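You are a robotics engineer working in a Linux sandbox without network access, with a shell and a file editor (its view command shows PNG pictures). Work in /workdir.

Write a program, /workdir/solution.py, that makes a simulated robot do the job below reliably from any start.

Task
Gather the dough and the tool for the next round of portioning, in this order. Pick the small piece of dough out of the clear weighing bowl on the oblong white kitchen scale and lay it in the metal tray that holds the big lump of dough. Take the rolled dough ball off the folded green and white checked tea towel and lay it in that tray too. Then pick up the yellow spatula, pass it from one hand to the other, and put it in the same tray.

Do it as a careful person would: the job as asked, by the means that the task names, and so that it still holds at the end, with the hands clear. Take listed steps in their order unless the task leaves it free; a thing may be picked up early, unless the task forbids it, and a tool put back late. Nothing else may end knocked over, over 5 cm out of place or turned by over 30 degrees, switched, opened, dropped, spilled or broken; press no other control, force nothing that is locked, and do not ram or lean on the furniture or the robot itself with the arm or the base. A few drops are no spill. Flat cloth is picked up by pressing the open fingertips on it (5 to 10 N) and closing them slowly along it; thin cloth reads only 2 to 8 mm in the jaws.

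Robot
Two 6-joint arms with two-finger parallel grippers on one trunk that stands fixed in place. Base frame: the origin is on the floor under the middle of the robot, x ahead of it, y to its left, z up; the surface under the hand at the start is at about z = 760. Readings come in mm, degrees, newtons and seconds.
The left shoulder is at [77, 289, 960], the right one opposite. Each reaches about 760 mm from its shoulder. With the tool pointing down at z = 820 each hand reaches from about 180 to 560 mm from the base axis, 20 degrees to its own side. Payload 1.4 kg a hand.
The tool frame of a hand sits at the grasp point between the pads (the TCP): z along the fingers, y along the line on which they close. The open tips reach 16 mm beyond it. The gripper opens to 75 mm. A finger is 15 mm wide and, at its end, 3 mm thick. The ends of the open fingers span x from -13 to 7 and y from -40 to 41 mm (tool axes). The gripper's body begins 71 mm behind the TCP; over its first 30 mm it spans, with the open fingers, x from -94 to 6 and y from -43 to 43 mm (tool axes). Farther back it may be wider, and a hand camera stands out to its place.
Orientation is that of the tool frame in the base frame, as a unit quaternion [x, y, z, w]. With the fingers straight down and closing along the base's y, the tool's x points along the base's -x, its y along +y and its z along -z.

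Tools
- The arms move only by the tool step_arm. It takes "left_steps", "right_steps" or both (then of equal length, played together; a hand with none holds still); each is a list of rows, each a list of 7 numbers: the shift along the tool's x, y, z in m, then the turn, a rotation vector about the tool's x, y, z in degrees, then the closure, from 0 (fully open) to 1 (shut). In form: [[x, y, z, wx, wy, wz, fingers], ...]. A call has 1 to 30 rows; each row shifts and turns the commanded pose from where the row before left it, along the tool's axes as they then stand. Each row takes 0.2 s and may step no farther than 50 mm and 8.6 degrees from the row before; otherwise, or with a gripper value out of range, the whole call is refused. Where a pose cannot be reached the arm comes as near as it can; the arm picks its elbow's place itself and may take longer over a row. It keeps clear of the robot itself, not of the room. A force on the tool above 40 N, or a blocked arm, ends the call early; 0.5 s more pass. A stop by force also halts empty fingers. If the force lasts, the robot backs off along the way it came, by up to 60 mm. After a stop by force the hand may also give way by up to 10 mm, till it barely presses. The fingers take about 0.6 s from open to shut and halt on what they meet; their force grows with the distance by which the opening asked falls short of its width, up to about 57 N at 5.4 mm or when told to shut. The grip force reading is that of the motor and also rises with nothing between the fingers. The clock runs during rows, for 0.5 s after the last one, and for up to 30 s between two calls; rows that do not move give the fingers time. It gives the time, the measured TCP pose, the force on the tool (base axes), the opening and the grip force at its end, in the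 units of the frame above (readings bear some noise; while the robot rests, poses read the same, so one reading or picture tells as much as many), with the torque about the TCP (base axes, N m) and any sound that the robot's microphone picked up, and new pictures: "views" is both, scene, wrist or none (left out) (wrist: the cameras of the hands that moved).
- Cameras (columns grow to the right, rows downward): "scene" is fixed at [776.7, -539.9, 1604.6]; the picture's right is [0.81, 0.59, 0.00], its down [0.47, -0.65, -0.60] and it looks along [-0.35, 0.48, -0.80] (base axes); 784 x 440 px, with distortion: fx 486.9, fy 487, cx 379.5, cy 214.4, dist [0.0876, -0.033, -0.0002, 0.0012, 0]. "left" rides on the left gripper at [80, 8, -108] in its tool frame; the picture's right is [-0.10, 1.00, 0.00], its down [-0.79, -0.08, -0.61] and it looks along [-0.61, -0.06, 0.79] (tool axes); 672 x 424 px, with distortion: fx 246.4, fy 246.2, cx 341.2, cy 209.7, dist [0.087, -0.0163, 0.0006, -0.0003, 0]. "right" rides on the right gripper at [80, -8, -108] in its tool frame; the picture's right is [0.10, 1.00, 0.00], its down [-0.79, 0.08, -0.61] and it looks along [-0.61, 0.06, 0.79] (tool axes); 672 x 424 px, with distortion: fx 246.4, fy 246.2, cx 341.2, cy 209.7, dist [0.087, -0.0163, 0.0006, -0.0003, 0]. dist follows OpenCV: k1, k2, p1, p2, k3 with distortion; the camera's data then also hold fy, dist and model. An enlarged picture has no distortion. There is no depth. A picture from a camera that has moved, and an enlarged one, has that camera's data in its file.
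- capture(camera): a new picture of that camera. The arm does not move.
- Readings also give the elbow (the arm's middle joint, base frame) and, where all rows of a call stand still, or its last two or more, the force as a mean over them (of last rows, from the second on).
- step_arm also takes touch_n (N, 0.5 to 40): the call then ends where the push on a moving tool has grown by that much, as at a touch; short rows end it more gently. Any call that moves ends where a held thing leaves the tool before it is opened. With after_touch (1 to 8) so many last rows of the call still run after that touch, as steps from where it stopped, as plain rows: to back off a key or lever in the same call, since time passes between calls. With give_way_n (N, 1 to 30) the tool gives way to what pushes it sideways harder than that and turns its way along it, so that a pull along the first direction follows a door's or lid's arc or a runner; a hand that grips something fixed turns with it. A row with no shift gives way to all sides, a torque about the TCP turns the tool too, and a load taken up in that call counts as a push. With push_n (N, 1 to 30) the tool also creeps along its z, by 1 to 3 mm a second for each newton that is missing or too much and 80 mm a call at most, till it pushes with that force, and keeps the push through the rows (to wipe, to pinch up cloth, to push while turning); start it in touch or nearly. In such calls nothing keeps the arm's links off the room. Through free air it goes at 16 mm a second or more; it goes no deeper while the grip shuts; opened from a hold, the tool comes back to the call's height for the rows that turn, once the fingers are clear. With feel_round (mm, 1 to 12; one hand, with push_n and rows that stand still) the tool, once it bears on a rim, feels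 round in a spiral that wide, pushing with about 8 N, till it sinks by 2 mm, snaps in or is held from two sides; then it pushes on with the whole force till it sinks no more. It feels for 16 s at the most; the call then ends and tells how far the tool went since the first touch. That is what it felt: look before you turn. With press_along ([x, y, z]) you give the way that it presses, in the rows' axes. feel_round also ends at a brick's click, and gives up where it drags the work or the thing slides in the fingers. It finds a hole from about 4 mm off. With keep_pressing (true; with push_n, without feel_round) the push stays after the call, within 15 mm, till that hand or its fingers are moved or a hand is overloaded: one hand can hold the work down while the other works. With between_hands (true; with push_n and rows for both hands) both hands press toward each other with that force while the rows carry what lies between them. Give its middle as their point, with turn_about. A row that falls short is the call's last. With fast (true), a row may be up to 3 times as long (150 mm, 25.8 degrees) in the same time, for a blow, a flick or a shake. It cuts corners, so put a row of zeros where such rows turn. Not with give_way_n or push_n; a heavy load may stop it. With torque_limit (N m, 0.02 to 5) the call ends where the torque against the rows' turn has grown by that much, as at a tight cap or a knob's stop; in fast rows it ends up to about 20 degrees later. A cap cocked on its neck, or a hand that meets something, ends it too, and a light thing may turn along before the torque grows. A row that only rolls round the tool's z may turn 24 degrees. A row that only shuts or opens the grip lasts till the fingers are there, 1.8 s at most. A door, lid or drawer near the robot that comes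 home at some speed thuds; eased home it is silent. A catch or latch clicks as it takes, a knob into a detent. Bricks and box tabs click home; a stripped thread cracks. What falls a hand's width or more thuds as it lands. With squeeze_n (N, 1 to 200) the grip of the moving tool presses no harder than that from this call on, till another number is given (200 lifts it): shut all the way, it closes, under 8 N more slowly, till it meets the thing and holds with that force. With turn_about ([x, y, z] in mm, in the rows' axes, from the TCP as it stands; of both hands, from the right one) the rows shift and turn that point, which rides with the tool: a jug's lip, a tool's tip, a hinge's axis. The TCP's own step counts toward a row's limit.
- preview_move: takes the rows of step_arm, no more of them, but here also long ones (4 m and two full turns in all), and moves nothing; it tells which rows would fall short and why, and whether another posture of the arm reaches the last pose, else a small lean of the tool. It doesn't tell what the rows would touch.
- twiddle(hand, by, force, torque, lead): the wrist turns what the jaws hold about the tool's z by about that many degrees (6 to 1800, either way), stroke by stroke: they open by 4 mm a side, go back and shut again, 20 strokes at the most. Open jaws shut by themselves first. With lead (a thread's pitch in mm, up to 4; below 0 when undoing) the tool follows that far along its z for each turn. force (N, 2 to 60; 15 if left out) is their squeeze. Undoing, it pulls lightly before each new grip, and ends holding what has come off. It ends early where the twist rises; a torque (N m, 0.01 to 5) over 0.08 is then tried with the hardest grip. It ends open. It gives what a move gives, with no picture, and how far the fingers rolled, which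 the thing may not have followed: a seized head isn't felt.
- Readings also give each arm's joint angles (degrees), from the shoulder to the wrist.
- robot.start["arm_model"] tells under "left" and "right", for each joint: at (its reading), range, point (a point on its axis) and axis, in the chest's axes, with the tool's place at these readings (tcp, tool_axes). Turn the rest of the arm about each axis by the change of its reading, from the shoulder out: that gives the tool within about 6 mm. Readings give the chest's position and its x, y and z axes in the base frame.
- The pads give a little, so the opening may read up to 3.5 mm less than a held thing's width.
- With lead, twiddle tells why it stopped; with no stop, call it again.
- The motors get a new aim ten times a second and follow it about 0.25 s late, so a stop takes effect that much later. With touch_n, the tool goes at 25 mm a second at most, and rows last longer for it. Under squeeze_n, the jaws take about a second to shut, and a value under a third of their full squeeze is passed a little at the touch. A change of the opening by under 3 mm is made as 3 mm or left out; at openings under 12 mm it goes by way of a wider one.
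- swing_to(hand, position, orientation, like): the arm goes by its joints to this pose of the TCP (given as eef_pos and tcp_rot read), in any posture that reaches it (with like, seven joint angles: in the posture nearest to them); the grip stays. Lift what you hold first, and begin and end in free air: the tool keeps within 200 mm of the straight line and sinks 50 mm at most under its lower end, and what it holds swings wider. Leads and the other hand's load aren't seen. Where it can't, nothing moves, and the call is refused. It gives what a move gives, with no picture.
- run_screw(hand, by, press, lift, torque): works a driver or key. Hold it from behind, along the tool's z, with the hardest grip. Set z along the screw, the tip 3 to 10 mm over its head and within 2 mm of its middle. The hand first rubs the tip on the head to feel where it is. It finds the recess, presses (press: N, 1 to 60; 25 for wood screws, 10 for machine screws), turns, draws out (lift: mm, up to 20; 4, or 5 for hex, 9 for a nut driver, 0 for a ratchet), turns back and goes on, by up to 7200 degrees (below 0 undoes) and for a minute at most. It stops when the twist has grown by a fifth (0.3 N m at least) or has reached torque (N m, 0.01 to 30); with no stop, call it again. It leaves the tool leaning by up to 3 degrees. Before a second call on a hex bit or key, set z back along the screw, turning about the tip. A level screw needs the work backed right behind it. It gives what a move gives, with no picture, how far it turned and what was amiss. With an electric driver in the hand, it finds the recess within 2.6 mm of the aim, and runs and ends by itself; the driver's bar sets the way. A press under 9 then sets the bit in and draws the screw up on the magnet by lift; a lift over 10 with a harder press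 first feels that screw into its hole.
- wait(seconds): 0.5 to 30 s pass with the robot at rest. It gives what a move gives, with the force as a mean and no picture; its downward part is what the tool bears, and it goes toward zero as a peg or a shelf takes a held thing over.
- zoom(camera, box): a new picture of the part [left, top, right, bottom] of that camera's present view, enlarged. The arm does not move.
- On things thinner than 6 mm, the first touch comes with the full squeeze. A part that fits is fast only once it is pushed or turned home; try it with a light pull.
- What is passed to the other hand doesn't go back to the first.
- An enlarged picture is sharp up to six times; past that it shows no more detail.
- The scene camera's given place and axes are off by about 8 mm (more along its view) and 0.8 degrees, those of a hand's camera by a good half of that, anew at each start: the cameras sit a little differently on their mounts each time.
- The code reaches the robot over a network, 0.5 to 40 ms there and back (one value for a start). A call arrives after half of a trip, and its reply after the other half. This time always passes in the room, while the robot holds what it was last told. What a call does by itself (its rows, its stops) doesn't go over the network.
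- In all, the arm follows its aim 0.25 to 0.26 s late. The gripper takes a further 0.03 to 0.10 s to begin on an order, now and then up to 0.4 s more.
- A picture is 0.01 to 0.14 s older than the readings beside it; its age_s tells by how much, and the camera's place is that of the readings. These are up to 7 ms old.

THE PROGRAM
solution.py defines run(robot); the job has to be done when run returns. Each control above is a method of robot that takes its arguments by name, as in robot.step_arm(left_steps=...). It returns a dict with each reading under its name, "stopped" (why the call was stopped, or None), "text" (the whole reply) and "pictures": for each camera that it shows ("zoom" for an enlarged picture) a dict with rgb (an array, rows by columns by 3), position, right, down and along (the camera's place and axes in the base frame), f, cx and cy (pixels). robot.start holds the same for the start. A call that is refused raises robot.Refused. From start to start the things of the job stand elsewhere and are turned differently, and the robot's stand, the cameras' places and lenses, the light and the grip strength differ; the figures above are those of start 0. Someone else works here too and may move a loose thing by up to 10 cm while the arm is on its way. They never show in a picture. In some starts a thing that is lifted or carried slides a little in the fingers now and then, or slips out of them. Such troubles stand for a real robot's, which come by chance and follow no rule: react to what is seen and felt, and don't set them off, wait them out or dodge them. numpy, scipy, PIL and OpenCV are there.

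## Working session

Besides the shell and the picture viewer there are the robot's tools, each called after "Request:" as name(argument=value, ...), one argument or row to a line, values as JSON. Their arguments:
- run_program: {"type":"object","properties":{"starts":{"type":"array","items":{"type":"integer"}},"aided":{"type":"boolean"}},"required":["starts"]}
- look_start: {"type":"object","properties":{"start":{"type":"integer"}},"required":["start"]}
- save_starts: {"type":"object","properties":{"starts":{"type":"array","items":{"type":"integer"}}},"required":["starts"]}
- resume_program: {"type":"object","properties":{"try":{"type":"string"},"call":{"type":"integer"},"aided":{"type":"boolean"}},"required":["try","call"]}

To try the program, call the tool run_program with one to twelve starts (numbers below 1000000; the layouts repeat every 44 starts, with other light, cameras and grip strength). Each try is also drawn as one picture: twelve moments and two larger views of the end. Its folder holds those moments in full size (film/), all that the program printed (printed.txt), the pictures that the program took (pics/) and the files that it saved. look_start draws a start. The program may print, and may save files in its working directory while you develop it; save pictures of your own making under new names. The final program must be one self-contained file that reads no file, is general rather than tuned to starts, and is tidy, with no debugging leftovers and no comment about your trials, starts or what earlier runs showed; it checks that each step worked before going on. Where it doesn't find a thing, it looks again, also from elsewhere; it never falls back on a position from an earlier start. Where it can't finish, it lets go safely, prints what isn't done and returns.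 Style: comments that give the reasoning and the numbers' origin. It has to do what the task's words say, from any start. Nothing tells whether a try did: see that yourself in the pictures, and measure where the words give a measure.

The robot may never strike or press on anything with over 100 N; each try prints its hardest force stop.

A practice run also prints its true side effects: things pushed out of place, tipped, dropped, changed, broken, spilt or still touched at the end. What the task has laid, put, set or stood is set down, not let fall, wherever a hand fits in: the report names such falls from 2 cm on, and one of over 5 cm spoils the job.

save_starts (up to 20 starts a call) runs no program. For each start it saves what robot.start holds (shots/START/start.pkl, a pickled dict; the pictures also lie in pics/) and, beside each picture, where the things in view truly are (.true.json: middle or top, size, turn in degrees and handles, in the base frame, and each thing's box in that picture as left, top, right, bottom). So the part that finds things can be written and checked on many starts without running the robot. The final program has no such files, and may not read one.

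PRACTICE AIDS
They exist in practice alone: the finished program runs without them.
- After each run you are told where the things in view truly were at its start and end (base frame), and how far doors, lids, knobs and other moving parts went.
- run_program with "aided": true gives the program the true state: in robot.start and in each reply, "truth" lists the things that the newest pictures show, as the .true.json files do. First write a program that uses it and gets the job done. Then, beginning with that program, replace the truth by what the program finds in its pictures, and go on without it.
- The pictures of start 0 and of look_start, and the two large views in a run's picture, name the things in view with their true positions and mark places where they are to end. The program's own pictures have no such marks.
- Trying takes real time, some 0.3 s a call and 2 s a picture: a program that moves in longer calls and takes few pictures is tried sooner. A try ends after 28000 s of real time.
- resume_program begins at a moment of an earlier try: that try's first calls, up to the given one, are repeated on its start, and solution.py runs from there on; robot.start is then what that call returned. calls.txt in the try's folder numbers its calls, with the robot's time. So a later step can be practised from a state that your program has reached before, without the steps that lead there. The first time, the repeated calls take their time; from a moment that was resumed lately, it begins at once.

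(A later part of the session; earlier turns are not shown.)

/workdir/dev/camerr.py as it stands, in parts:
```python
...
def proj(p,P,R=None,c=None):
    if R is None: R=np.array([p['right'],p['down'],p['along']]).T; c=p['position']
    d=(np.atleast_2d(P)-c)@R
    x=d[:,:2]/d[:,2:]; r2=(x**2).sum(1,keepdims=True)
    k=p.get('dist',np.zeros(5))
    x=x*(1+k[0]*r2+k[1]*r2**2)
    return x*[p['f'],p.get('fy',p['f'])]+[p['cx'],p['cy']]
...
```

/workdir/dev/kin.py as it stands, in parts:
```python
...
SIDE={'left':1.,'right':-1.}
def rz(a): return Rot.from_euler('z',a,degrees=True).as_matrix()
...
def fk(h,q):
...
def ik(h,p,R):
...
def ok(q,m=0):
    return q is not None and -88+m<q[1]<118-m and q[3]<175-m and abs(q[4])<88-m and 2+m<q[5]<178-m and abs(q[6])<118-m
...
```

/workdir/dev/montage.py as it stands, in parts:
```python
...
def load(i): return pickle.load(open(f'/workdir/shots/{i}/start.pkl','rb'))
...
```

View /workdir/dev/m1.png

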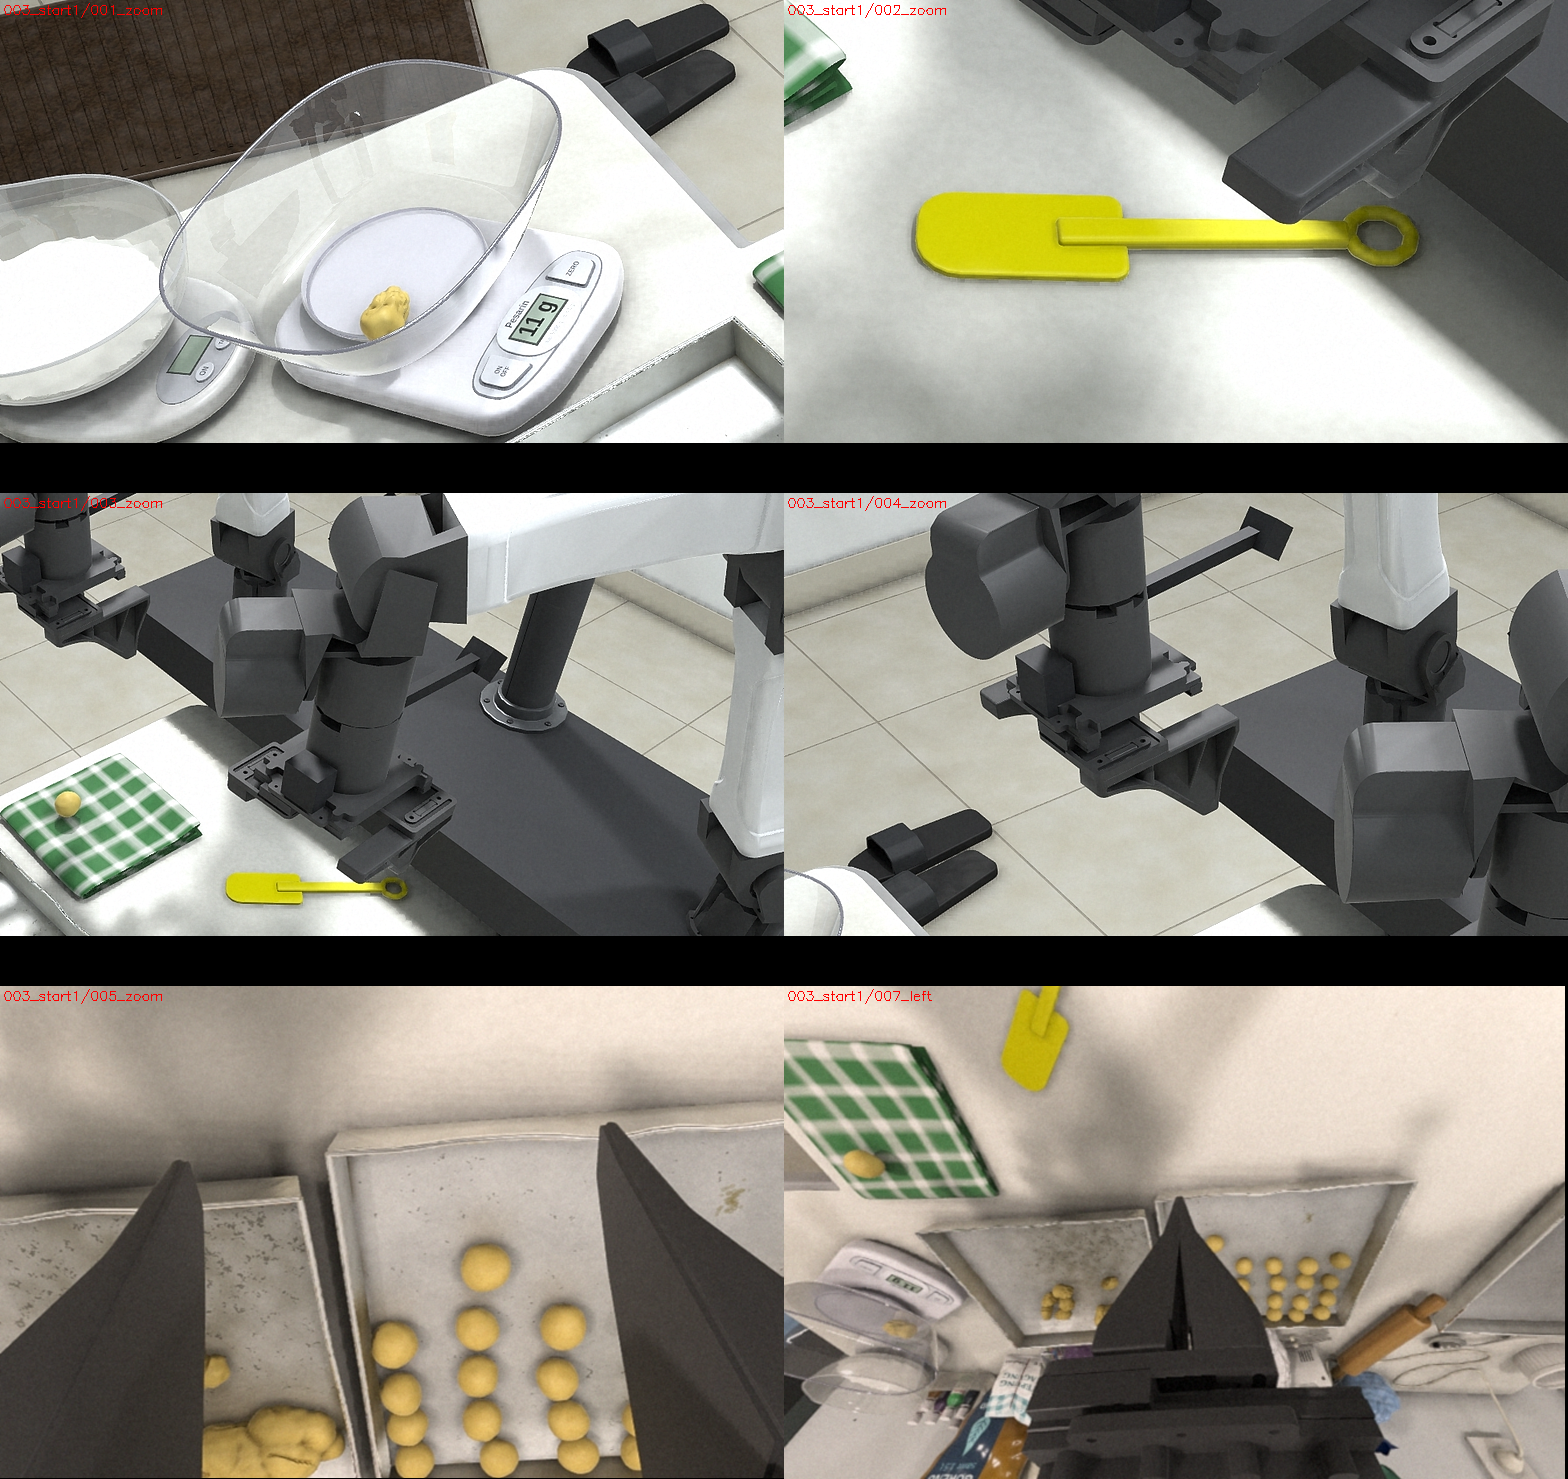

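```bash
cd /workdir; ls runs/004_start6/pics/*.png | xargs -n1 basename | tr '\n' ' '; python3 - <<'E'
import pickle,cv2,numpy as np
L=pickle.load(open('runs/004_start6/log.pkl','rb'))
ims=[L[i][2]['pictures']['right']['rgb'][:,:,::-1] for i in (0,5,12,14)]
cv2.imwrite('dev/m1.png',np.vstack([np.hstack(ims[:2]),np.hstack(ims[2:])]))
E
sed -n 45,52p runs/004_start6/calls.txt
```

```text
000_left.png 000_right.png 000_scene.png 002_right.png 005_right.png 008_right.png 012_right.png 015_right.png 018_right.png 022_right.png 025_right.png 029_right.png 032_right.png 035_right.png 039_right.png 042_right.png 046_right.png 049_right.png 052_right.png 056_right.png 059_right.png 063_right.png 066_right.png 45 29.6 s step_arm
46 30.7 s step_arm
47 30.7 s capture
48 31.5 s step_arm
49 32.4 s step_arm
50 32.4 s capture
51 33.1 s step_arm
52 36.9 s step_arm
```

View /workdir/dev/m1.png

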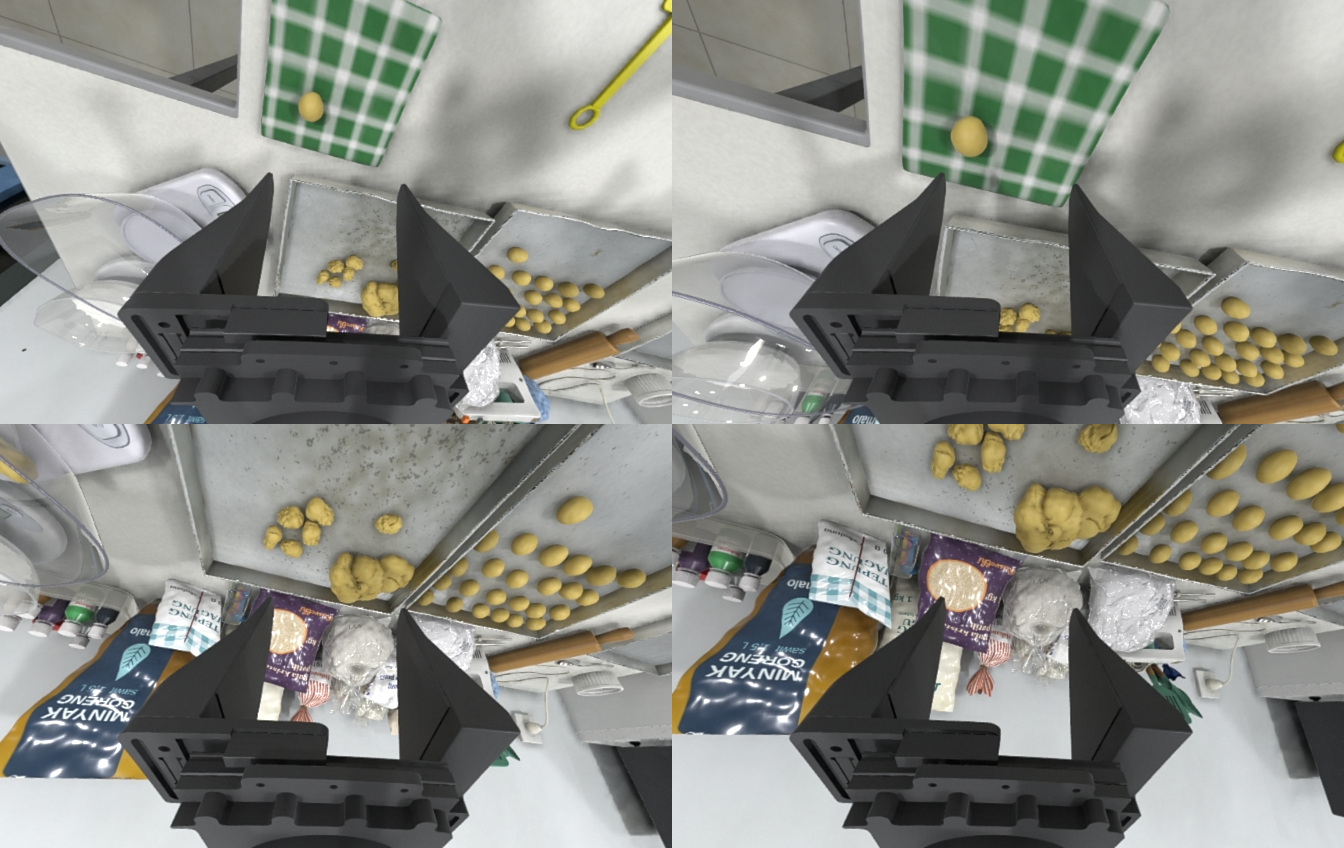

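```bash
cd /workdir; cat > dev/ba.py <<'E'
import pickle,sys,numpy as np,cv2
sys.path.insert(0,'/workdir/dev')
from kin import *
from scipy.optimize import least_squares
from scipy.sparse import lil_matrix
from scipy import ndimage as ndi
np.set_printoptions(precision=1,suppress=True,linewidth=170)
def rays(p,uv):
    K=np.array([[p['f'],0,p['cx']],[0,p.get('fy',p['f']),p['cy']],[0,0,1]])
    x=cv2.undistortPointsIter(np.asarray(uv,float).reshape(-1,1,2),K,np.array(p.get('dist',np.zeros(5)),float),None,None,(3,30,1e-6)).reshape(-1,2)
    d=np.c_[x,np.ones(len(x))]; return d/np.linalg.norm(d,axis=1,keepdims=True)
def Rc(p):
    u,s,v=np.linalg.svd(np.array([p['right'],p['down'],p['along']]).T); return u@v
def blobs(p):
    f=cv2.GaussianBlur(p['rgb'].astype(np.float32),(0,0),0.7)+4
    y=((f[...,0]+f[...,1])/2-f[...,2])/f.max(2)
    m=(y>0.3)&(f[...,0]>f[...,1])&(f[...,1]>0.72*f[...,0])
    lab,n=ndi.label(ndi.binary_opening(m,iterations=2)); out=[]
    for i,sl in enumerate(ndi.find_objects(lab)):
        v,u=np.nonzero(lab==i+1)
        if len(u)<40 or u.min()==0 or v.min()==0 or u.max()==m.shape[1]-1: continue
        d=rays(p,np.c_[u,v]); w=d[:,2]**3; c=(d*w[:,None]).sum(0); c/=np.linalg.norm(c)
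        a=np.arccos(np.clip(d@c,-1,1)); r=np.sqrt(2*(a*a*w).sum()/w.sum())
        if a.max()<1.17*r+0.7/p['f']: out.append((c,r))
    return out
def solve(pics,P0,verbose=True):
    n=len(pics)
    G=np.array([cv2.cvtColor(p['rgb'],cv2.COLOR_RGB2GRAY) for p in pics])
    mask=ndi.binary_erosion(np.percentile(G,80,axis=0)>95,iterations=4,border_value=1).astype(np.uint8)
    sift=cv2.SIFT_create(contrastThreshold=0.015)
    F=[sift.detectAndCompute(g,mask) for g in G]
    D=[rays(p,[k.pt for k in f[0]]) for p,f in zip(pics,F)]
    R0=[Rc(p) for p in pics]; C0=np.array([p['position'] for p in pics])
    par={}
    def find(a):
        while par.setdefault(a,a)!=a: a=par[a]
        return a
    bf=cv2.BFMatcher()
    for i in range(n):
        for j in range(i):
            M=[(a.queryIdx,a.trainIdx) for a,b in bf.knnMatch(F[i][1],F[j][1],k=2) if a.distance<0.65*b.distance]
            if len(M)<15: continue
            M=np.array(M); a=D[i][M[:,0]];b=D[j][M[:,1]]
            E,inl=cv2.findEssentialMat(a[:,:2]/a[:,2:],b[:,:2]/b[:,2:],np.eye(3),cv2.RANSAC,0.999,0.004)
            if inl is None: continue
            for u,v in M[inl.ravel()>0]: par[find((i,u))]=find((j,v))
    tr={}
    for k in list(par): tr.setdefault(find(k),[]).append(k)
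    # anchors
    A=[]
    v=np.zeros(3)
    B=[blobs(p) for p in pics]
    def assoc(v,tol):
        A=[]
        for i,p in enumerate(pics):
            R=R0[i]@Rot.from_rotvec(v,degrees=True).as_matrix()
            d=(P0-C0[i])@R; ds=np.linalg.norm(d,axis=1); d/=ds[:,None]
            for c,r in B[i]:
                k=np.argmax(d@c); e=np.degrees(np.arccos(min(1,d[k]@c)))
                if e<tol and abs(r*ds[k]-13.3)<2.5: A.append((i,k,c,e))
        return A
    best=max(((sum(1.5-a[3] for a in assoc(np.array([x,y,z]),1.5)),x,y,z) for x in range(-6,7,2) for y in range(-6,7,2) for z in range(-6,7,2)))
    v=np.array(best[1:],float); A=assoc(v,2.0)
    X=[];obs=[]
    for t in tr.values():
        ids=[a for a,b in t]
        if len(set(ids))!=len(ids) or len(t)<3: continue
        d=np.array([R0[a]@Rot.from_rotvec(v,degrees=True).apply(D[a][b]) for a,b in t]); c=C0[ids]
        Q=np.eye(3)-d[:,:,None]*d[:,None,:]
        if np.linalg.eigvalsh(Q.sum(0))[0]<0.002: continue
        x=np.linalg.solve(Q.sum(0),np.einsum('nij,nj->i',Q,c))
        e=(x-c)/np.linalg.norm(x-c,axis=1,keepdims=True)
        if (e*d).sum(1).min()<np.cos(0.05): continue
        for a,b in t: obs.append((a,len(X),D[a][b]))
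        X.append(x)
    m=len(X)
    for i,k,c,e in A: obs.append((i,m+k,c))
    X=np.vstack([X,P0]); ci=np.array([o[0] for o in obs]);pi=np.array([o[1] for o in obs]);U=np.array([o[2] for o in obs])
    R=np.array([r@Rot.from_rotvec(v,degrees=True).as_matrix() for r in R0]);C=C0.copy()
    for it in range(40):
        d=np.einsum('nji,nj->ni',R[ci],X[pi]-C[ci]); L=np.linalg.norm(d,axis=1); e=d/L[:,None]
        r=(e-U)*246/0.4; w=1/(1+(r*r).sum(1)/(4 if it>8 else 100))
        Jd=(np.eye(3)-e[:,:,None]*e[:,None,:])/L[:,None,None]*246/0.4
        JX=Jd@R[ci].transpose(0,2,1)
        S=np.cross(d[:,None,:],-np.eye(3)[None])  # [d]x
        Jc=np.concatenate([Jd@S,-JX],2)
        Hc=np.zeros((n,6,6));np.add.at(Hc,ci,w[:,None,None]*Jc.transpose(0,2,1)@Jc)
        Hp=np.zeros((len(X),3,3));np.add.at(Hp,pi,w[:,None,None]*JX.transpose(0,2,1)@JX)
        W=np.zeros((len(X),n,6,3));np.add.at(W,(pi,ci),w[:,None,None]*Jc.transpose(0,2,1)@JX);W=W.reshape(len(X),6*n,3)
        gc=np.zeros((n,6));np.add.at(gc,ci,w[:,None]*np.einsum('nij,ni->nj',Jc,r))
        gp=np.zeros((len(X),3));np.add.at(gp,pi,w[:,None]*np.einsum('nij,ni->nj',JX,r))
        Hp+=np.eye(3)*1e-5;Hp[m:]+=np.eye(3)/0.25;gp[m:]+=(X[m:]-P0)/0.25
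        Hc+=np.diag([1,1,1,1e-3,1e-3,1e-3])
        Hi=np.linalg.inv(Hp);WH=W@Hi
        from scipy.linalg import block_diag
        dc=-np.linalg.solve(block_diag(*Hc)-np.einsum('pij,pkj->ik',WH,W,optimize=True),gc.ravel()-np.einsum('pij,pj->i',WH,gp))
        dx=-np.einsum('pij,pj->pi',Hi,gp+np.einsum('pij,i->pj',W,dc));dc=dc.reshape(n,6)
        X+=dx;C+=dc[:,3:];R=R@Rot.from_rotvec(dc[:,:3]).as_matrix()
    if verbose: print('points',m,'anchors',len(A),'med px',np.median(np.linalg.norm(r,axis=1))*0.4,'anchor px',np.median(np.linalg.norm(r[pi>=m],axis=1))*0.4,np.bincount(ci))
    return R,C
if __name__=='__main__':
    L=pickle.load(open(sys.argv[1],'rb'))
    pics=[c['pictures'][h] for h,r,c in L]
    P0=[]
    for h,r,c in L:
        for t in c['truth']:
            if t['name']=='dough ball' and all(np.linalg.norm(np.array(t['centre'])-q)>5 for q in P0): P0.append(np.array(t['centre'],float))
    R,C=solve(pics,np.array(P0))
    pickle.dump((R,C),open(sys.argv[1]+'.ba','wb'))
    for (h,r,c),p,Rt,Ct in zip(L,pics,R,C):
        E=Rt@Rc(p).T; tcp=np.array(r[h+'_eef_pos'])
        print(tcp,'rot',Rot.from_matrix(E).as_rotvec(degrees=True),'cam',Ct-p['position'],'tcp',Ct+E@(tcp-p['position'])-tcp,'q',np.delete(r[h+'_joint angles'],2))
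E
time python3 dev/ba.py runs/004_start6/log.pkl
```

```text
points 782 anchors 73 med px 0.1291330959212482 anchor px 0.1525754943880438 [213 217 275 196 293 141 287 105 288  88 277 133 294 222 252 184 187   6  90  16]
[ 377.9 -201.4  952.5] rot [ 0.3  0.9 -3.1] cam [0.2 6.1 1.7] tcp [-0.   2.6  0.6] q [17.  23.4 82.5 74.1 89.9  2.1]
[ 417.9 -200.3  904.4] rot [ 0.2  1.  -3. ] cam [0.1 6.5 1.6] tcp [-0.3  3.   0.4] q [15.5 33.7 78.1 68.4 90.   0.6]
[ 381.2 -200.9  900. ] rot [ 0.2  1.1 -3.2] cam [0.5 5.1 1.7] tcp [0.  1.3 0.4] q [16.9 26.2 90.6 63.7 89.9  1.8]
[ 377.8 -151.   903.8] rot [ 0.1  1.  -3.2] cam [0.8 5.2 2.4] tcp [0.5 1.1 1.1] q [23.9 28.2 86.6 64.6 89.8  8.8]
[ 378.5 -199.8  897.7] rot [ 0.1  1.1 -3.1] cam [0.4 6.  1.8] tcp [-0.3  2.4  0.5] q [17.1 26.  91.4 63.3 89.9  2.3]
[ 381.8 -198.6  854.1] rot [ 0.2  1.1 -3.1] cam [0.3 6.  2.8] tcp [-0.3  2.3  1.5] q [17.2 28.5 97.9 53.1 89.9  2.4]
[ 380.2 -198.8  894.1] rot [ 0.2  0.9 -3.1] cam [0.8 5.8 1.8] tcp [0.5 2.1 0.7] q [17.2 26.7 91.4 62.8 89.9  2.3]
[ 379.9 -201.   897.1] rot [-0.2  1.  -3.3] cam [-3.9  3.8  1.6] tcp [-2.3  0.5  0.5] q [ 20.3  25.   93.   62.4  89.9 -24.3]
[ 379.3 -199.3  900.5] rot [ 0.2  1.  -2.9] cam [0.  6.  2.2] tcp [-0.4  2.6  1. ] q [17.3 25.2 91.8 62.8 90.   1.8]
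[ 379.5 -199.9  897.1] rot [ 0.4  1.  -3. ] cam [4.9 5.7 2.1] tcp [2.2 2.5 0.6] q [13.8 24.7 93.5 62.2 90.  28.3]
[ 379.5 -199.7  901.5] rot [ 0.3  0.9 -3.3] cam [0.6 5.1 2. ] tcp [0.3 1.4 0.9] q [17.1 25.  91.8 62.8 90.   2.7]
[ 500.3 -200.2  952.6] rot [ 1.   1.5 -2.8] cam [-0.2  5.5  2.1] tcp [-0.7  2.   0.2] q [12.8 37.1 61.  66.5 89.7 -1.9]
[549.8 -99.1 954.8] rot [ 1.1  1.9 -2.6] cam [-1.8  3.9  1.5] tcp [-1.8  0.2 -1.2] q [22.3 49.5 40.6 64.5 90.7  1.9]
[549.2 -99.  892.8] rot [ 1.   1.9 -2.7] cam [-1.9  3.8 -0.1] tcp [-2.1 -0.  -2.8] q [22.4 49.1 55.3 51.7 90.7  1.9]
[599.5 -97.9 956.1] rot [ 1.5  2.  -2.2] cam [-3.2  4.8 -0. ] tcp [-2.9  1.5 -2.8] q [20.6 50.7 41.7 51.9 90.3  0.6]
[644.5 -56.6 956.5] rot [ 1.8  2.2 -1.9] cam [-2.4  2.4 -0.9] tcp [-1.6 -0.9 -4. ] q [23.  65.  18.7 51.8 92.   1.9]
[644.6 -57.9 955.7] rot [ 1.6  2.2 -2.1] cam [-2.8  1.9 -1.2] tcp [-1.5 -1.7 -4.1] q [23.3 66.3 15.9 53.5 91.9 -4.2]
[386.3 -23.4 871.7] rot [-1.8 -0.4 -2.5] cam [  8.7   5.3 -14.3] tcp [  7.8  -1.3 -12.6] q [ 33.6  13.3 128.9   3.6  87.2 110.7]
[554.7   5.3 984.7] rot [ 1.5  2.4 -1.8] cam [ 6.5 -0.4  5.3] tcp [ 2.5 -1.7  0.3] q [25.5 33.8 75.3 27.3 83.5 87.2]
[470.2  59.7 998.3] rot [ 1.   2.6 -1.8] cam [ 9.6 -4.   2.1] tcp [ 5.5 -5.5 -2.2] q [32.2 25.8 86.7 24.6 74.8 94.8]
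real	0m13.999s
user	0m21.723s
sys	0m0.455s
```

```bash
cd /workdir; cat > dev/mv.py <<'E'
import numpy as np, pickle
from kin import *
np.set_printoptions(precision=1,suppress=True,linewidth=160)
def pose(r,h): return np.array(r[h+'_eef_pos']),Rot.from_quat(r[h+'_tcp_rot']).as_matrix()
class M:
    def __init__(s,robot):
        s.robot=robot; s.r=robot.start; s.cmd={h:pose(s.r,h) for h in SIDE}; s.g={h:0 for h in SIDE}
    def go(s,h,p,R=None,grip=None,step=30,quiet=False,**kw):
        p0,R0=s.cmd[h]; p=np.array(p,float)
        if R is None: R=R0
        if grip is not None: s.g[h]=grip
        rv=Rot.from_matrix(R0.T@R).as_rotvec(degrees=True)
        n=int(max(1,np.ceil(np.linalg.norm(p-p0)/step),np.ceil(np.linalg.norm(rv)/7)))
        rows=[];Ri=R0
        for i in range(n):
            rows.append([*(Ri.T@(p-p0)/n/1000),*(rv/n),s.g[h]]); Ri=Ri@Rot.from_rotvec(rv/n,degrees=True).as_matrix()
        for i in range(0,n,30):
            r=s.robot.step_arm(**{h+'_steps':rows[i:i+30]},**kw)
            if r['stopped']: break
        s.cmd[h]=(p,R); s.r=r
        pm,Rm=pose(r,h)
        extra={k:v for k,v in r.items() if not k.startswith(('left_','right_','chest')) and k not in('text','time','truth','pictures','stopped') and 'allow' not in k}
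        if not quiet: print(h,p,'err',pm-p,Rot.from_matrix(Rm@R.T).as_rotvec(degrees=True),'F',r[h+'_force'],'w',r[h+'_gripper_width'],'q',r[h+'_joint angles'],r['stopped'],extra,r['time'])
        if r['stopped']: s.cmd[h]=(pm,Rm)
        return r
    def joint(s,h,p,R,**kw):
        "joint-space path"
        q0=ik(h,*s.cmd[h]); q1=ik(h,np.array(p,float),R)
        n=int(np.ceil(abs(q1-q0).max()/25))
        for i in range(1,n+1): r=s.go(h,*fk(h,q0+(q1-q0)*i/n),quiet=i<n,**kw)
        return r
def zoom_at(robot,sc,P,half):
    d=np.array(P,float)-sc['position']; z=d@sc['along']
    x=np.array([d@sc['right'],d@sc['down']])/z; r2=x@x; x=x*(1+sc['dist'][0]*r2+sc['dist'][1]*r2*r2)
    u=np.array([sc['cx'],sc['cy']])+sc['f']*x; h=half*sc['f']/z
    box=[int(max(0,u[0]-h*1.5)),int(max(0,u[1]-h)),int(min(784,u[0]+h*1.5)),int(min(440,u[1]+h))]
    return robot.zoom(camera='scene',box=box)['pictures']['zoom']
E
cat > dev/t1.py <<'E'
import sys; sys.path.insert(0,'/workdir/dev')
from kin import *
import pickle
np.set_printoptions(precision=1,suppress=True,linewidth=160)
s=pickle.load(open('shots/1/start.pkl','rb')); C=s['pictures']['scene']['position']
for h,c in (('left',[400,100,1000.]),('right',[480,-50,1000.])):
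  v=c-C; v/=np.linalg.norm(v)
  for ax in range(3):
    for sg in (1,-1):
        good=[]
        for a in range(0,360,15):
            e=np.zeros(3);e[ax]=sg
            R=Rot.from_rotvec(v*a,degrees=True).as_matrix()@Rot.align_vectors([v],[e])[0].as_matrix()
            p=c-R@[-20,0,-70]; q=ik(h,p,R)
            if ok(q,5): good.append((a,np.delete(q,2).round().astype(int).tolist()))
        print(h,ax,sg,good[::2])
E
python3 dev/t1.py
```

```text
left 0 1 [(0, [24, 10, 142, -56, 71, 41]), (270, [38, 28, 84, 68, 137, 83]), (300, [36, 9, 114, 17, 125, 55]), (330, [31, 3, 133, -21, 100, 42])]
left 0 -1 [(150, [43, 33, 84, 73, 137, -86])]
left 1 1 []
left 1 -1 [(195, [41, 34, 79, 69, 137, -4]), (225, [40, 14, 111, 18, 127, -31]), (255, [37, 5, 132, -22, 105, -46]), (285, [30, 9, 144, -58, 76, -48])]
left 2 1 []
left 2 -1 []
right 0 1 [(210, [23, 56, 40, 80, 34, -50]), (240, [26, 34, 78, 36, 59, -27]), (270, [32, 26, 92, 15, 91, -19]), (300, [38, 27, 98, -1, 124, -18]), (330, [42, 34, 100, -26, 155, -30])]
right 0 -1 []
right 1 1 [(75, [30, 24, 97, 17, 75, -111]), (105, [37, 25, 104, 1, 108, -107]), (135, [41, 32, 104, -16, 140, -110])]
right 1 -1 [(165, [21, 46, 62, 55, 42, 49]), (195, [24, 30, 88, 23, 69, 64]), (225, [30, 23, 101, 5, 101, 69]), (255, [37, 24, 107, -13, 135, 67]), (285, [41, 36, 109, -62, 164, 37])]
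right 2 1 []
right 2 -1 []
```

```bash
cd /workdir; cat > solution.py <<'E'
import sys
sys.path.insert(0,'/workdir/dev')
from mv import *
def run(robot):
    s=robot.start; m=M(robot); sc=s['pictures']['scene']; C=sc['position']
    LOG=[]
    m.go('right',[300,-330,1000])
    h='left'; c=np.array([400,100,1000.]); v=c-C; v/=np.linalg.norm(v)
    for ax,sg,a in ((1,-1,225),(0,1,300),(0,-1,150)):
        e=np.zeros(3);e[ax]=sg
        R=Rot.from_rotvec(v*a,degrees=True).as_matrix()@Rot.align_vectors([v],[e])[0].as_matrix()
        m.joint(h,c-R@[-20,0,-70],R)
        for g in (0,0.45,1):
            r=m.go(h,m.cmd[h][0],grip=g); r=m.go(h,m.cmd[h][0])
            LOG.append((h,ax,sg,g,r,zoom_at(robot,sc,c,150),robot.capture(camera=h)['pictures'][h]))
    pickle.dump(LOG,open('log.pkl','wb'))
E
```

```text
(no output)
```

Request:
run_program(
  starts=[1],
)

```text
start 1: the program ran to its end; ended at 37 s after 50 calls; force stops 0; side effects: none; picture: runs/005_start1/film.png
truly, at the start (base frame, mm): dough piece middle [643.0, -336.0, 812.0]; work tray top [608.0, -81.0, 763.0], turned -86.0 degrees; dough ball middle [380.0, -230.0, 786.0]; spatula middle [235.0, 0.0, 763.0], turned -37.0 degrees; work tray middle [608.0, -81.0, 774.0], turned -86.0 degrees; folded tea towel middle [355.0, -205.0, 768.0], turned -90.0 degrees; dough ball middle [514.0, 147.0, 773.0]; scale zero button middle [532.0, -329.0, 787.0], slid to -0.0 (shut 0.0, open 2.0); dough ball middle [562.0, 144.0, 774.0]; dough ball middle [574.0, 97.0, 774.0]; dough ball middle [561.0, 195.0, 772.0]; scale power button middle [604.0, -277.0, 787.0], slid to -0.0 (shut 0.0, open 2.0); dough ball middle [561.0, 239.0, 774.0]; tray of dough balls middle [566.0, 225.0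, 774.0], turned -87.0 degrees; dough ball middle [604.0, 148.0, 772.0]; dough ball middle [620.0, 101.0, 773.0]
truly, at the end (base frame, mm): dough piece middle [643.0, -336.0, 812.0]; work tray top [608.0, -81.0, 763.0], turned -86.0 degrees; dough ball middle [380.0, -230.0, 786.0]; spatula middle [235.0, 0.0, 763.0], turned -37.0 degrees; work tray middle [608.0, -81.0, 774.0], turned -86.0 degrees; dough ball middle [514.0, 147.0, 773.0]; dough ball middle [562.0, 144.0, 774.0]; dough ball middle [561.0, 195.0, 772.0]; dough ball middle [561.0, 239.0, 774.0]; dough ball middle [574.0, 97.0, 774.0]; tray of dough balls middle [566.0, 225.0, 774.0], turned -87.0 degrees; dough ball middle [604.0, 148.0, 772.0]; dough ball middle [607.0, 197.0, 773.0]; folded tea towel middle [355.0, -205.0, 768.0], turned -90.0 degrees; dough ball middle [562.0, 291.0, 773.0]; dough ball middle [602.0, 253.0, 773.0]
truly, parts that move: scale zero button slides from 0 (shut) to 2 (open) mm: -0 at the start, -0 to -0 on the way, -0 at the end; scale power button slides from 0 (shut) to 2 (open) mm: -0 at the start, -0 to -0 on the way, -0 at the end
eft [445.3 128.1 950.4] err [-0.4  1.9 -3.5] [0.  0.8 0.2] F [0.8, -0.1, -1.1] w 41.0 q [40.1, 14.0, 0.0, 111.0, 18.5, 127.0, -30.9] None {} 9.0
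left [445.3 128.1 950.4] err [-0.4  1.9 -3.4] [0.  0.8 0.2] F [1.8, -1.6, -1.2] w 0.0 q [40.1, 14.0, 0.0, 111.0, 18.5, 127.0, -30.9] None {} 10.0
left [445.3 128.1 950.4] err [-0.4  1.9 -3.4] [0.  0.8 0.2] F [1.8, -0.5, -0.1] w 0.0 q [40.1, 14.0, 0.0, 111.0, 18.5, 127.0, -30.9] None {} 10.8
left [442.8 101.8 941.1] err [ 1.   0.  -3.3] [ 0.6  0.4 -0.5] F [2.9, -3.0, 0.4] w 0.0 q [36.0, 9.8, 0.0, 114.1, 17.1, 124.8, 54.3] None {} 16.3
left [442.8 101.8 941.1] err [ 0.9 -0.1 -3.4] [ 0.4  0.4 -0.2] F [1.7, -1.9, -0.8] w 74.5 q [36.0, 9.8, 0.0, 114.1, 17.1, 124.9, 54.5] None {} 17.4
left [442.8 101.8 941.1] err [ 0.9  0.  -3.4] [ 0.4  0.4 -0.2] F [1.2, -1.8, 0.2] w 74.5 q [36.0, 9.8, 0.0, 114.1, 17.1, 124.9, 54.6] None {} 18.2
left [442.8 101.8 941.1] err [ 0.8  0.1 -3.1] [ 0.4  0.4 -0.2] F [2.9, -2.9, 0.5] w 41.5 q [36.0, 9.7, 0.0, 114.2, 17.1, 124.9, 54.5] None {} 19.2
left [442.8 101.8 941.1] err [ 0.8  0.1 -3.1] [ 0.4  0.4 -0.2] F [2.4, -2.8, -0.1] w 41.5 q [36.0, 9.7, 0.0, 114.2, 17.1, 124.9, 54.5] None {} 20.0
left [442.8 101.8 941.1] err [ 0.8  0.1 -3.1] [ 0.4  0.4 -0.2] F [1.3, -2.3, -0.1] w 0.0 q [36.0, 9.7, 0.0, 114.2, 17.1, 124.9, 54.5] None {} 21.0
left [442.8 101.8 941.1] err [ 0.8  0.2 -3.1] [ 0.4  0.4 -0.2] F [1.7, -1.2, 0.2] w 0.0 q [36.0, 9.7, 0.0, 114.2, 17.1, 124.9, 54.5] None {} 21.8
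left [438.4 152.6 967.4] err [-0.3  1.8  1.2] [-0.6 -0.3  0.5] F [0.7, -0.4, 0.2] w 0.0 q [42.9, 32.8, 0.0, 84.6, 73.1, 136.4, -85.4] None {} 31.3
left [438.4 152.6 967.4] err [-0.5  1.4  1.1] [-0.6 -0.2  0.2] F [-0.6, 1.5, 0.0] w 75.0 q [43.0, 32.9, 0.0, 84.6, 73.1, 136.4, -85.5] None {} 32.6
left [438.4 152.6 967.4] err [-0.5  1.4  1.1] [-0.6 -0.2  0.2] F [-0.3, 2.3, -0.5] w 75.0 q [43.0, 32.9, 0.0, 84.6, 73.1, 136.4, -85.5] None {} 33.4
left [438.4 152.6 967.4] err [-0.4  1.3  1.1] [-0.5 -0.2  0.2] F [0.1, 1.7, 0.3] w 41.0 q [43.0, 32.9, 0.0, 84.6, 73.1, 136.4, -85.6] None {} 34.4
left [438.4 152.6 967.4] err [-0.4  1.3  1.1] [-0.5 -0.2  0.2] F [-0.9, 1.8, -0.5] w 41.0 q [43.0, 32.9, 0.0, 84.6, 73.1, 136.4, -85.6] None {} 35.2
left [438.4 152.6 967.4] err [-0.1  1.1  1. ] [-0.6 -0.   0. ] F [-0.4, 0.1, 0.7] w 0.0 q [43.0, 32.9, 0.0, 84.5, 73.1, 136.4, -85.7] None {} 36.2
left [438.4 152.6 967.4] err [-0.1  1.1  1. ] [-0.6 -0.   0. ] F [-0.7, 2.1, 0.5] w 0.0 q [43.0, 32.9, 0.0, 84.5, 73.1, 136.4, -85.8] None {} 37.0
```

```bash
cd /workdir; cat > dev/an2.py <<'E'
import sys; sys.path.insert(0,'/workdir/dev')
from mv import *
import cv2
L=pickle.load(open('runs/005_start1/log.pkl','rb'))
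out=[]
for k,x0 in ((0,0),(1,0),(3,-20),(4,-20),(7,-20),(8,-20)):
    h,ax,sg,g,r,z,c=L[k]; p,R=pose(r,h)
    S=2.0
    a,b=np.meshgrid(np.arange(-130,130,1/S),np.arange(-220,40,1/S))
    P=np.stack([a,0*a,b],-1) if ax==1 else np.stack([0*a+x0,a,b],-1)
    d=(P@R.T+p-z['position']); w=d@z['along']
    im=cv2.remap(z['rgb'][:,:,::-1],(z['cx']+z['f']*(d@z['right'])/w).astype('f4'),(z['cy']+z['f']*(d@z['down'])/w).astype('f4'),cv2.INTER_CUBIC)
    im=(255*(im/255.)**0.6).astype('u1')
    o=im.copy()
    for t in range(-120,130,20): cv2.line(o,(int((t+130)*S),0),(int((t+130)*S),999),(0,0,255) if t==0 else (0,200,0),1); cv2.putText(im,str(t),(int((t+130)*S)-10,515),0,0.35,(255,0,0),1)
    for t in range(-220,40,20): cv2.line(o,(0,int((t+220)*S)),(999,int((t+220)*S)),(0,0,255) if t==0 else (0,200,0),1); cv2.putText(im,str(t),(0,int((t+220)*S)-2),0,0.35,(255,0,0),1)
    out.append(cv2.addWeighted(im,0.7,o,0.3,0))
cv2.imwrite('dev/m1.png',np.vstack([np.hstack(out[:3]),np.hstack(out[3:])]))
E
python3 dev/an2.py
```

```text
(no output)
```

View /workdir/dev/m1.png

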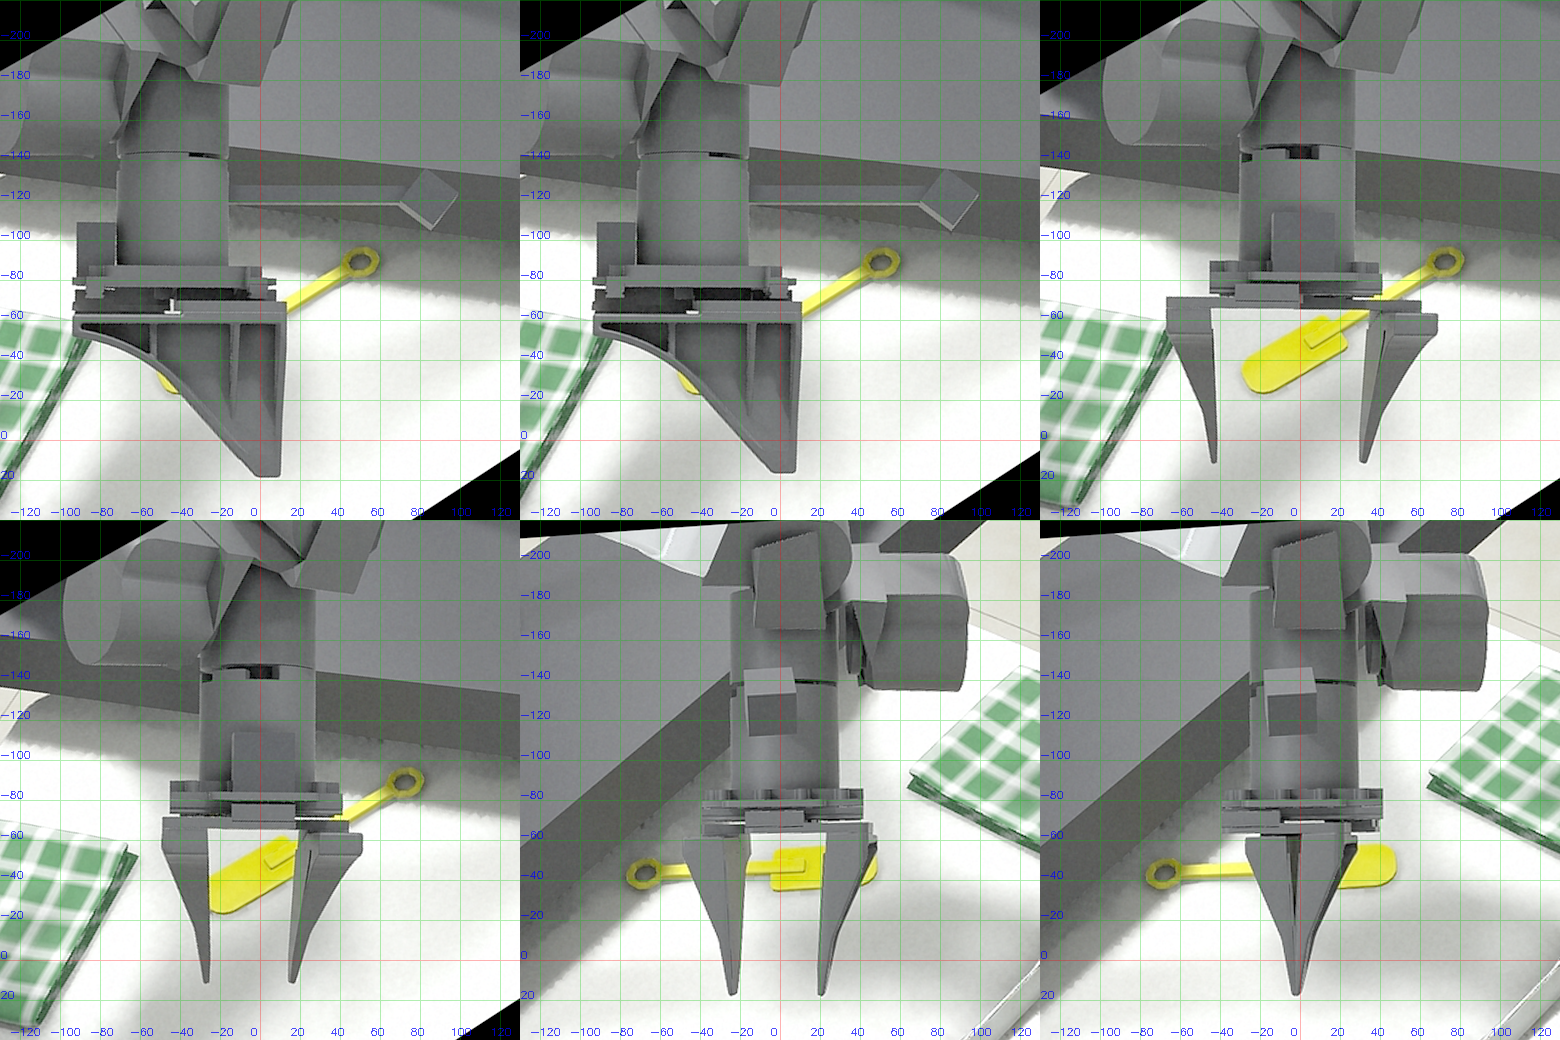

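```bash
cd /workdir; cat > dev/truecam.py <<'E'
import pickle,json,numpy as np,cv2
from scipy.spatial.transform import Rotation as Rot
from scipy.optimize import least_squares
from camerr import proj
def things(i):
    T={}
    for c in ('scene','left','right'):
        for t in json.load(open(f'/workdir/shots/{i}/pics/000_{c}.true.json'))['things']:
            n=t['name']
            if n=='dough ball' and t['centre'][2]<780: continue
            if n=='dough piece' and t['centre'][2]<790: continue
            if n=='work tray' and 'top' in t: n='floor'
            T.setdefault(n,t)
    return T
def world(i):
    "R,t taking start-0 coordinates to start i"
    T=things(i); a=T['work tray']['yaw']+86
    R=Rot.from_euler('z',a,degrees=True).as_matrix()
    return R,np.array(T['dough piece']['centre'])-R@[643,-336,812],a
def truecam(i,c='scene'):
    s=pickle.load(open(f'/workdir/shots/{i}/start.pkl','rb')); p=s['pictures'][c]
    T=[t for t in json.load(open(f'/workdir/shots/{i}/pics/000_{c}.true.json'))['things'] if 'box' in t and (t['name'].startswith('dough') or 'button' in t['name'])]
    T=[t for t in T if t['box'][0]>0 and t['box'][1]>0 and t['box'][2]<p['rgb'].shape[1]-1 and t['box'][3]<p['rgb'].shape[0]-1]
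    P=np.array([t['centre'] for t in T]); U=np.array([[(t['box'][0]+t['box'][2])/2,(t['box'][1]+t['box'][3])/2] for t in T])
    R0=np.array([p['right'],p['down'],p['along']]).T
    f=lambda v: np.r_[(proj(p,P,Rot.from_rotvec(v[:3],degrees=True).as_matrix()@R0,p['position']+v[3:])-U).ravel(),v[3:]/15]
    v=least_squares(f,np.zeros(6),loss='soft_l1').x
    q=dict(p); R=Rot.from_rotvec(v[:3],degrees=True).as_matrix()@R0
    q.update(position=p['position']+v[3:],right=R[:,0],down=R[:,1],along=R[:,2]); return q
E
cat > dev/an3.py <<'E'
import sys; sys.path.insert(0,'/workdir/dev')
from truecam import *
from kin import *
out=[]
for i in (1,3,19):
    p=truecam(i); Rw,tw,_=world(i)
    if i==1:
        z=json.load(open('runs/003_start1/pics/001_zoom.json')); p.update(f=z['f'],fy=z['f'],cx=z['cx'],cy=z['cy'],dist=np.zeros(5),rgb=cv2.imread('runs/003_start1/pics/001_zoom.png')[:,:,::-1])
    col=[]
    for zz in (864,802):
        S=1.7
        a,b=np.meshgrid(np.arange(-150,150,1/S),np.arange(130,-130,-1/S))
        P=(np.stack([a,b,0*a],-1)@rz(36).T+[622,-379,zz])@Rw.T+tw
        uv=proj(p,P.reshape(-1,3)).reshape(*a.shape,2).astype('f4')
        im=cv2.remap(p['rgb'][:,:,::-1].copy(),uv[...,0],uv[...,1],cv2.INTER_CUBIC); o=im.copy()
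        for t in range(-140,150,20): cv2.line(o,(int((t+150)*S),0),(int((t+150)*S),999),(0,0,255) if t==0 else (0,200,0),1)
        for t in range(-120,130,20): cv2.line(o,(0,int((130-t)*S)),(999,int((130-t)*S)),(0,0,255) if t==0 else (0,200,0),1)
        th=np.linspace(0,2*np.pi,90); n=2.8
        if zz>850:
            r=(abs(np.cos(th)/123.5)**n+abs(np.sin(th)/90)**n)**(-1/n)
            for x,y in zip(r*np.cos(th),r*np.sin(th)): cv2.circle(im,(int((x+150)*S),int((130-y)*S)),1,(255,0,255),-1)
        col.append(cv2.addWeighted(im,0.8,o,0.2,0))
    out.append(np.vstack(col))
cv2.imwrite('dev/m1.png',np.hstack(out))
E
python3 dev/an3.py
```

```text
(no output)
```

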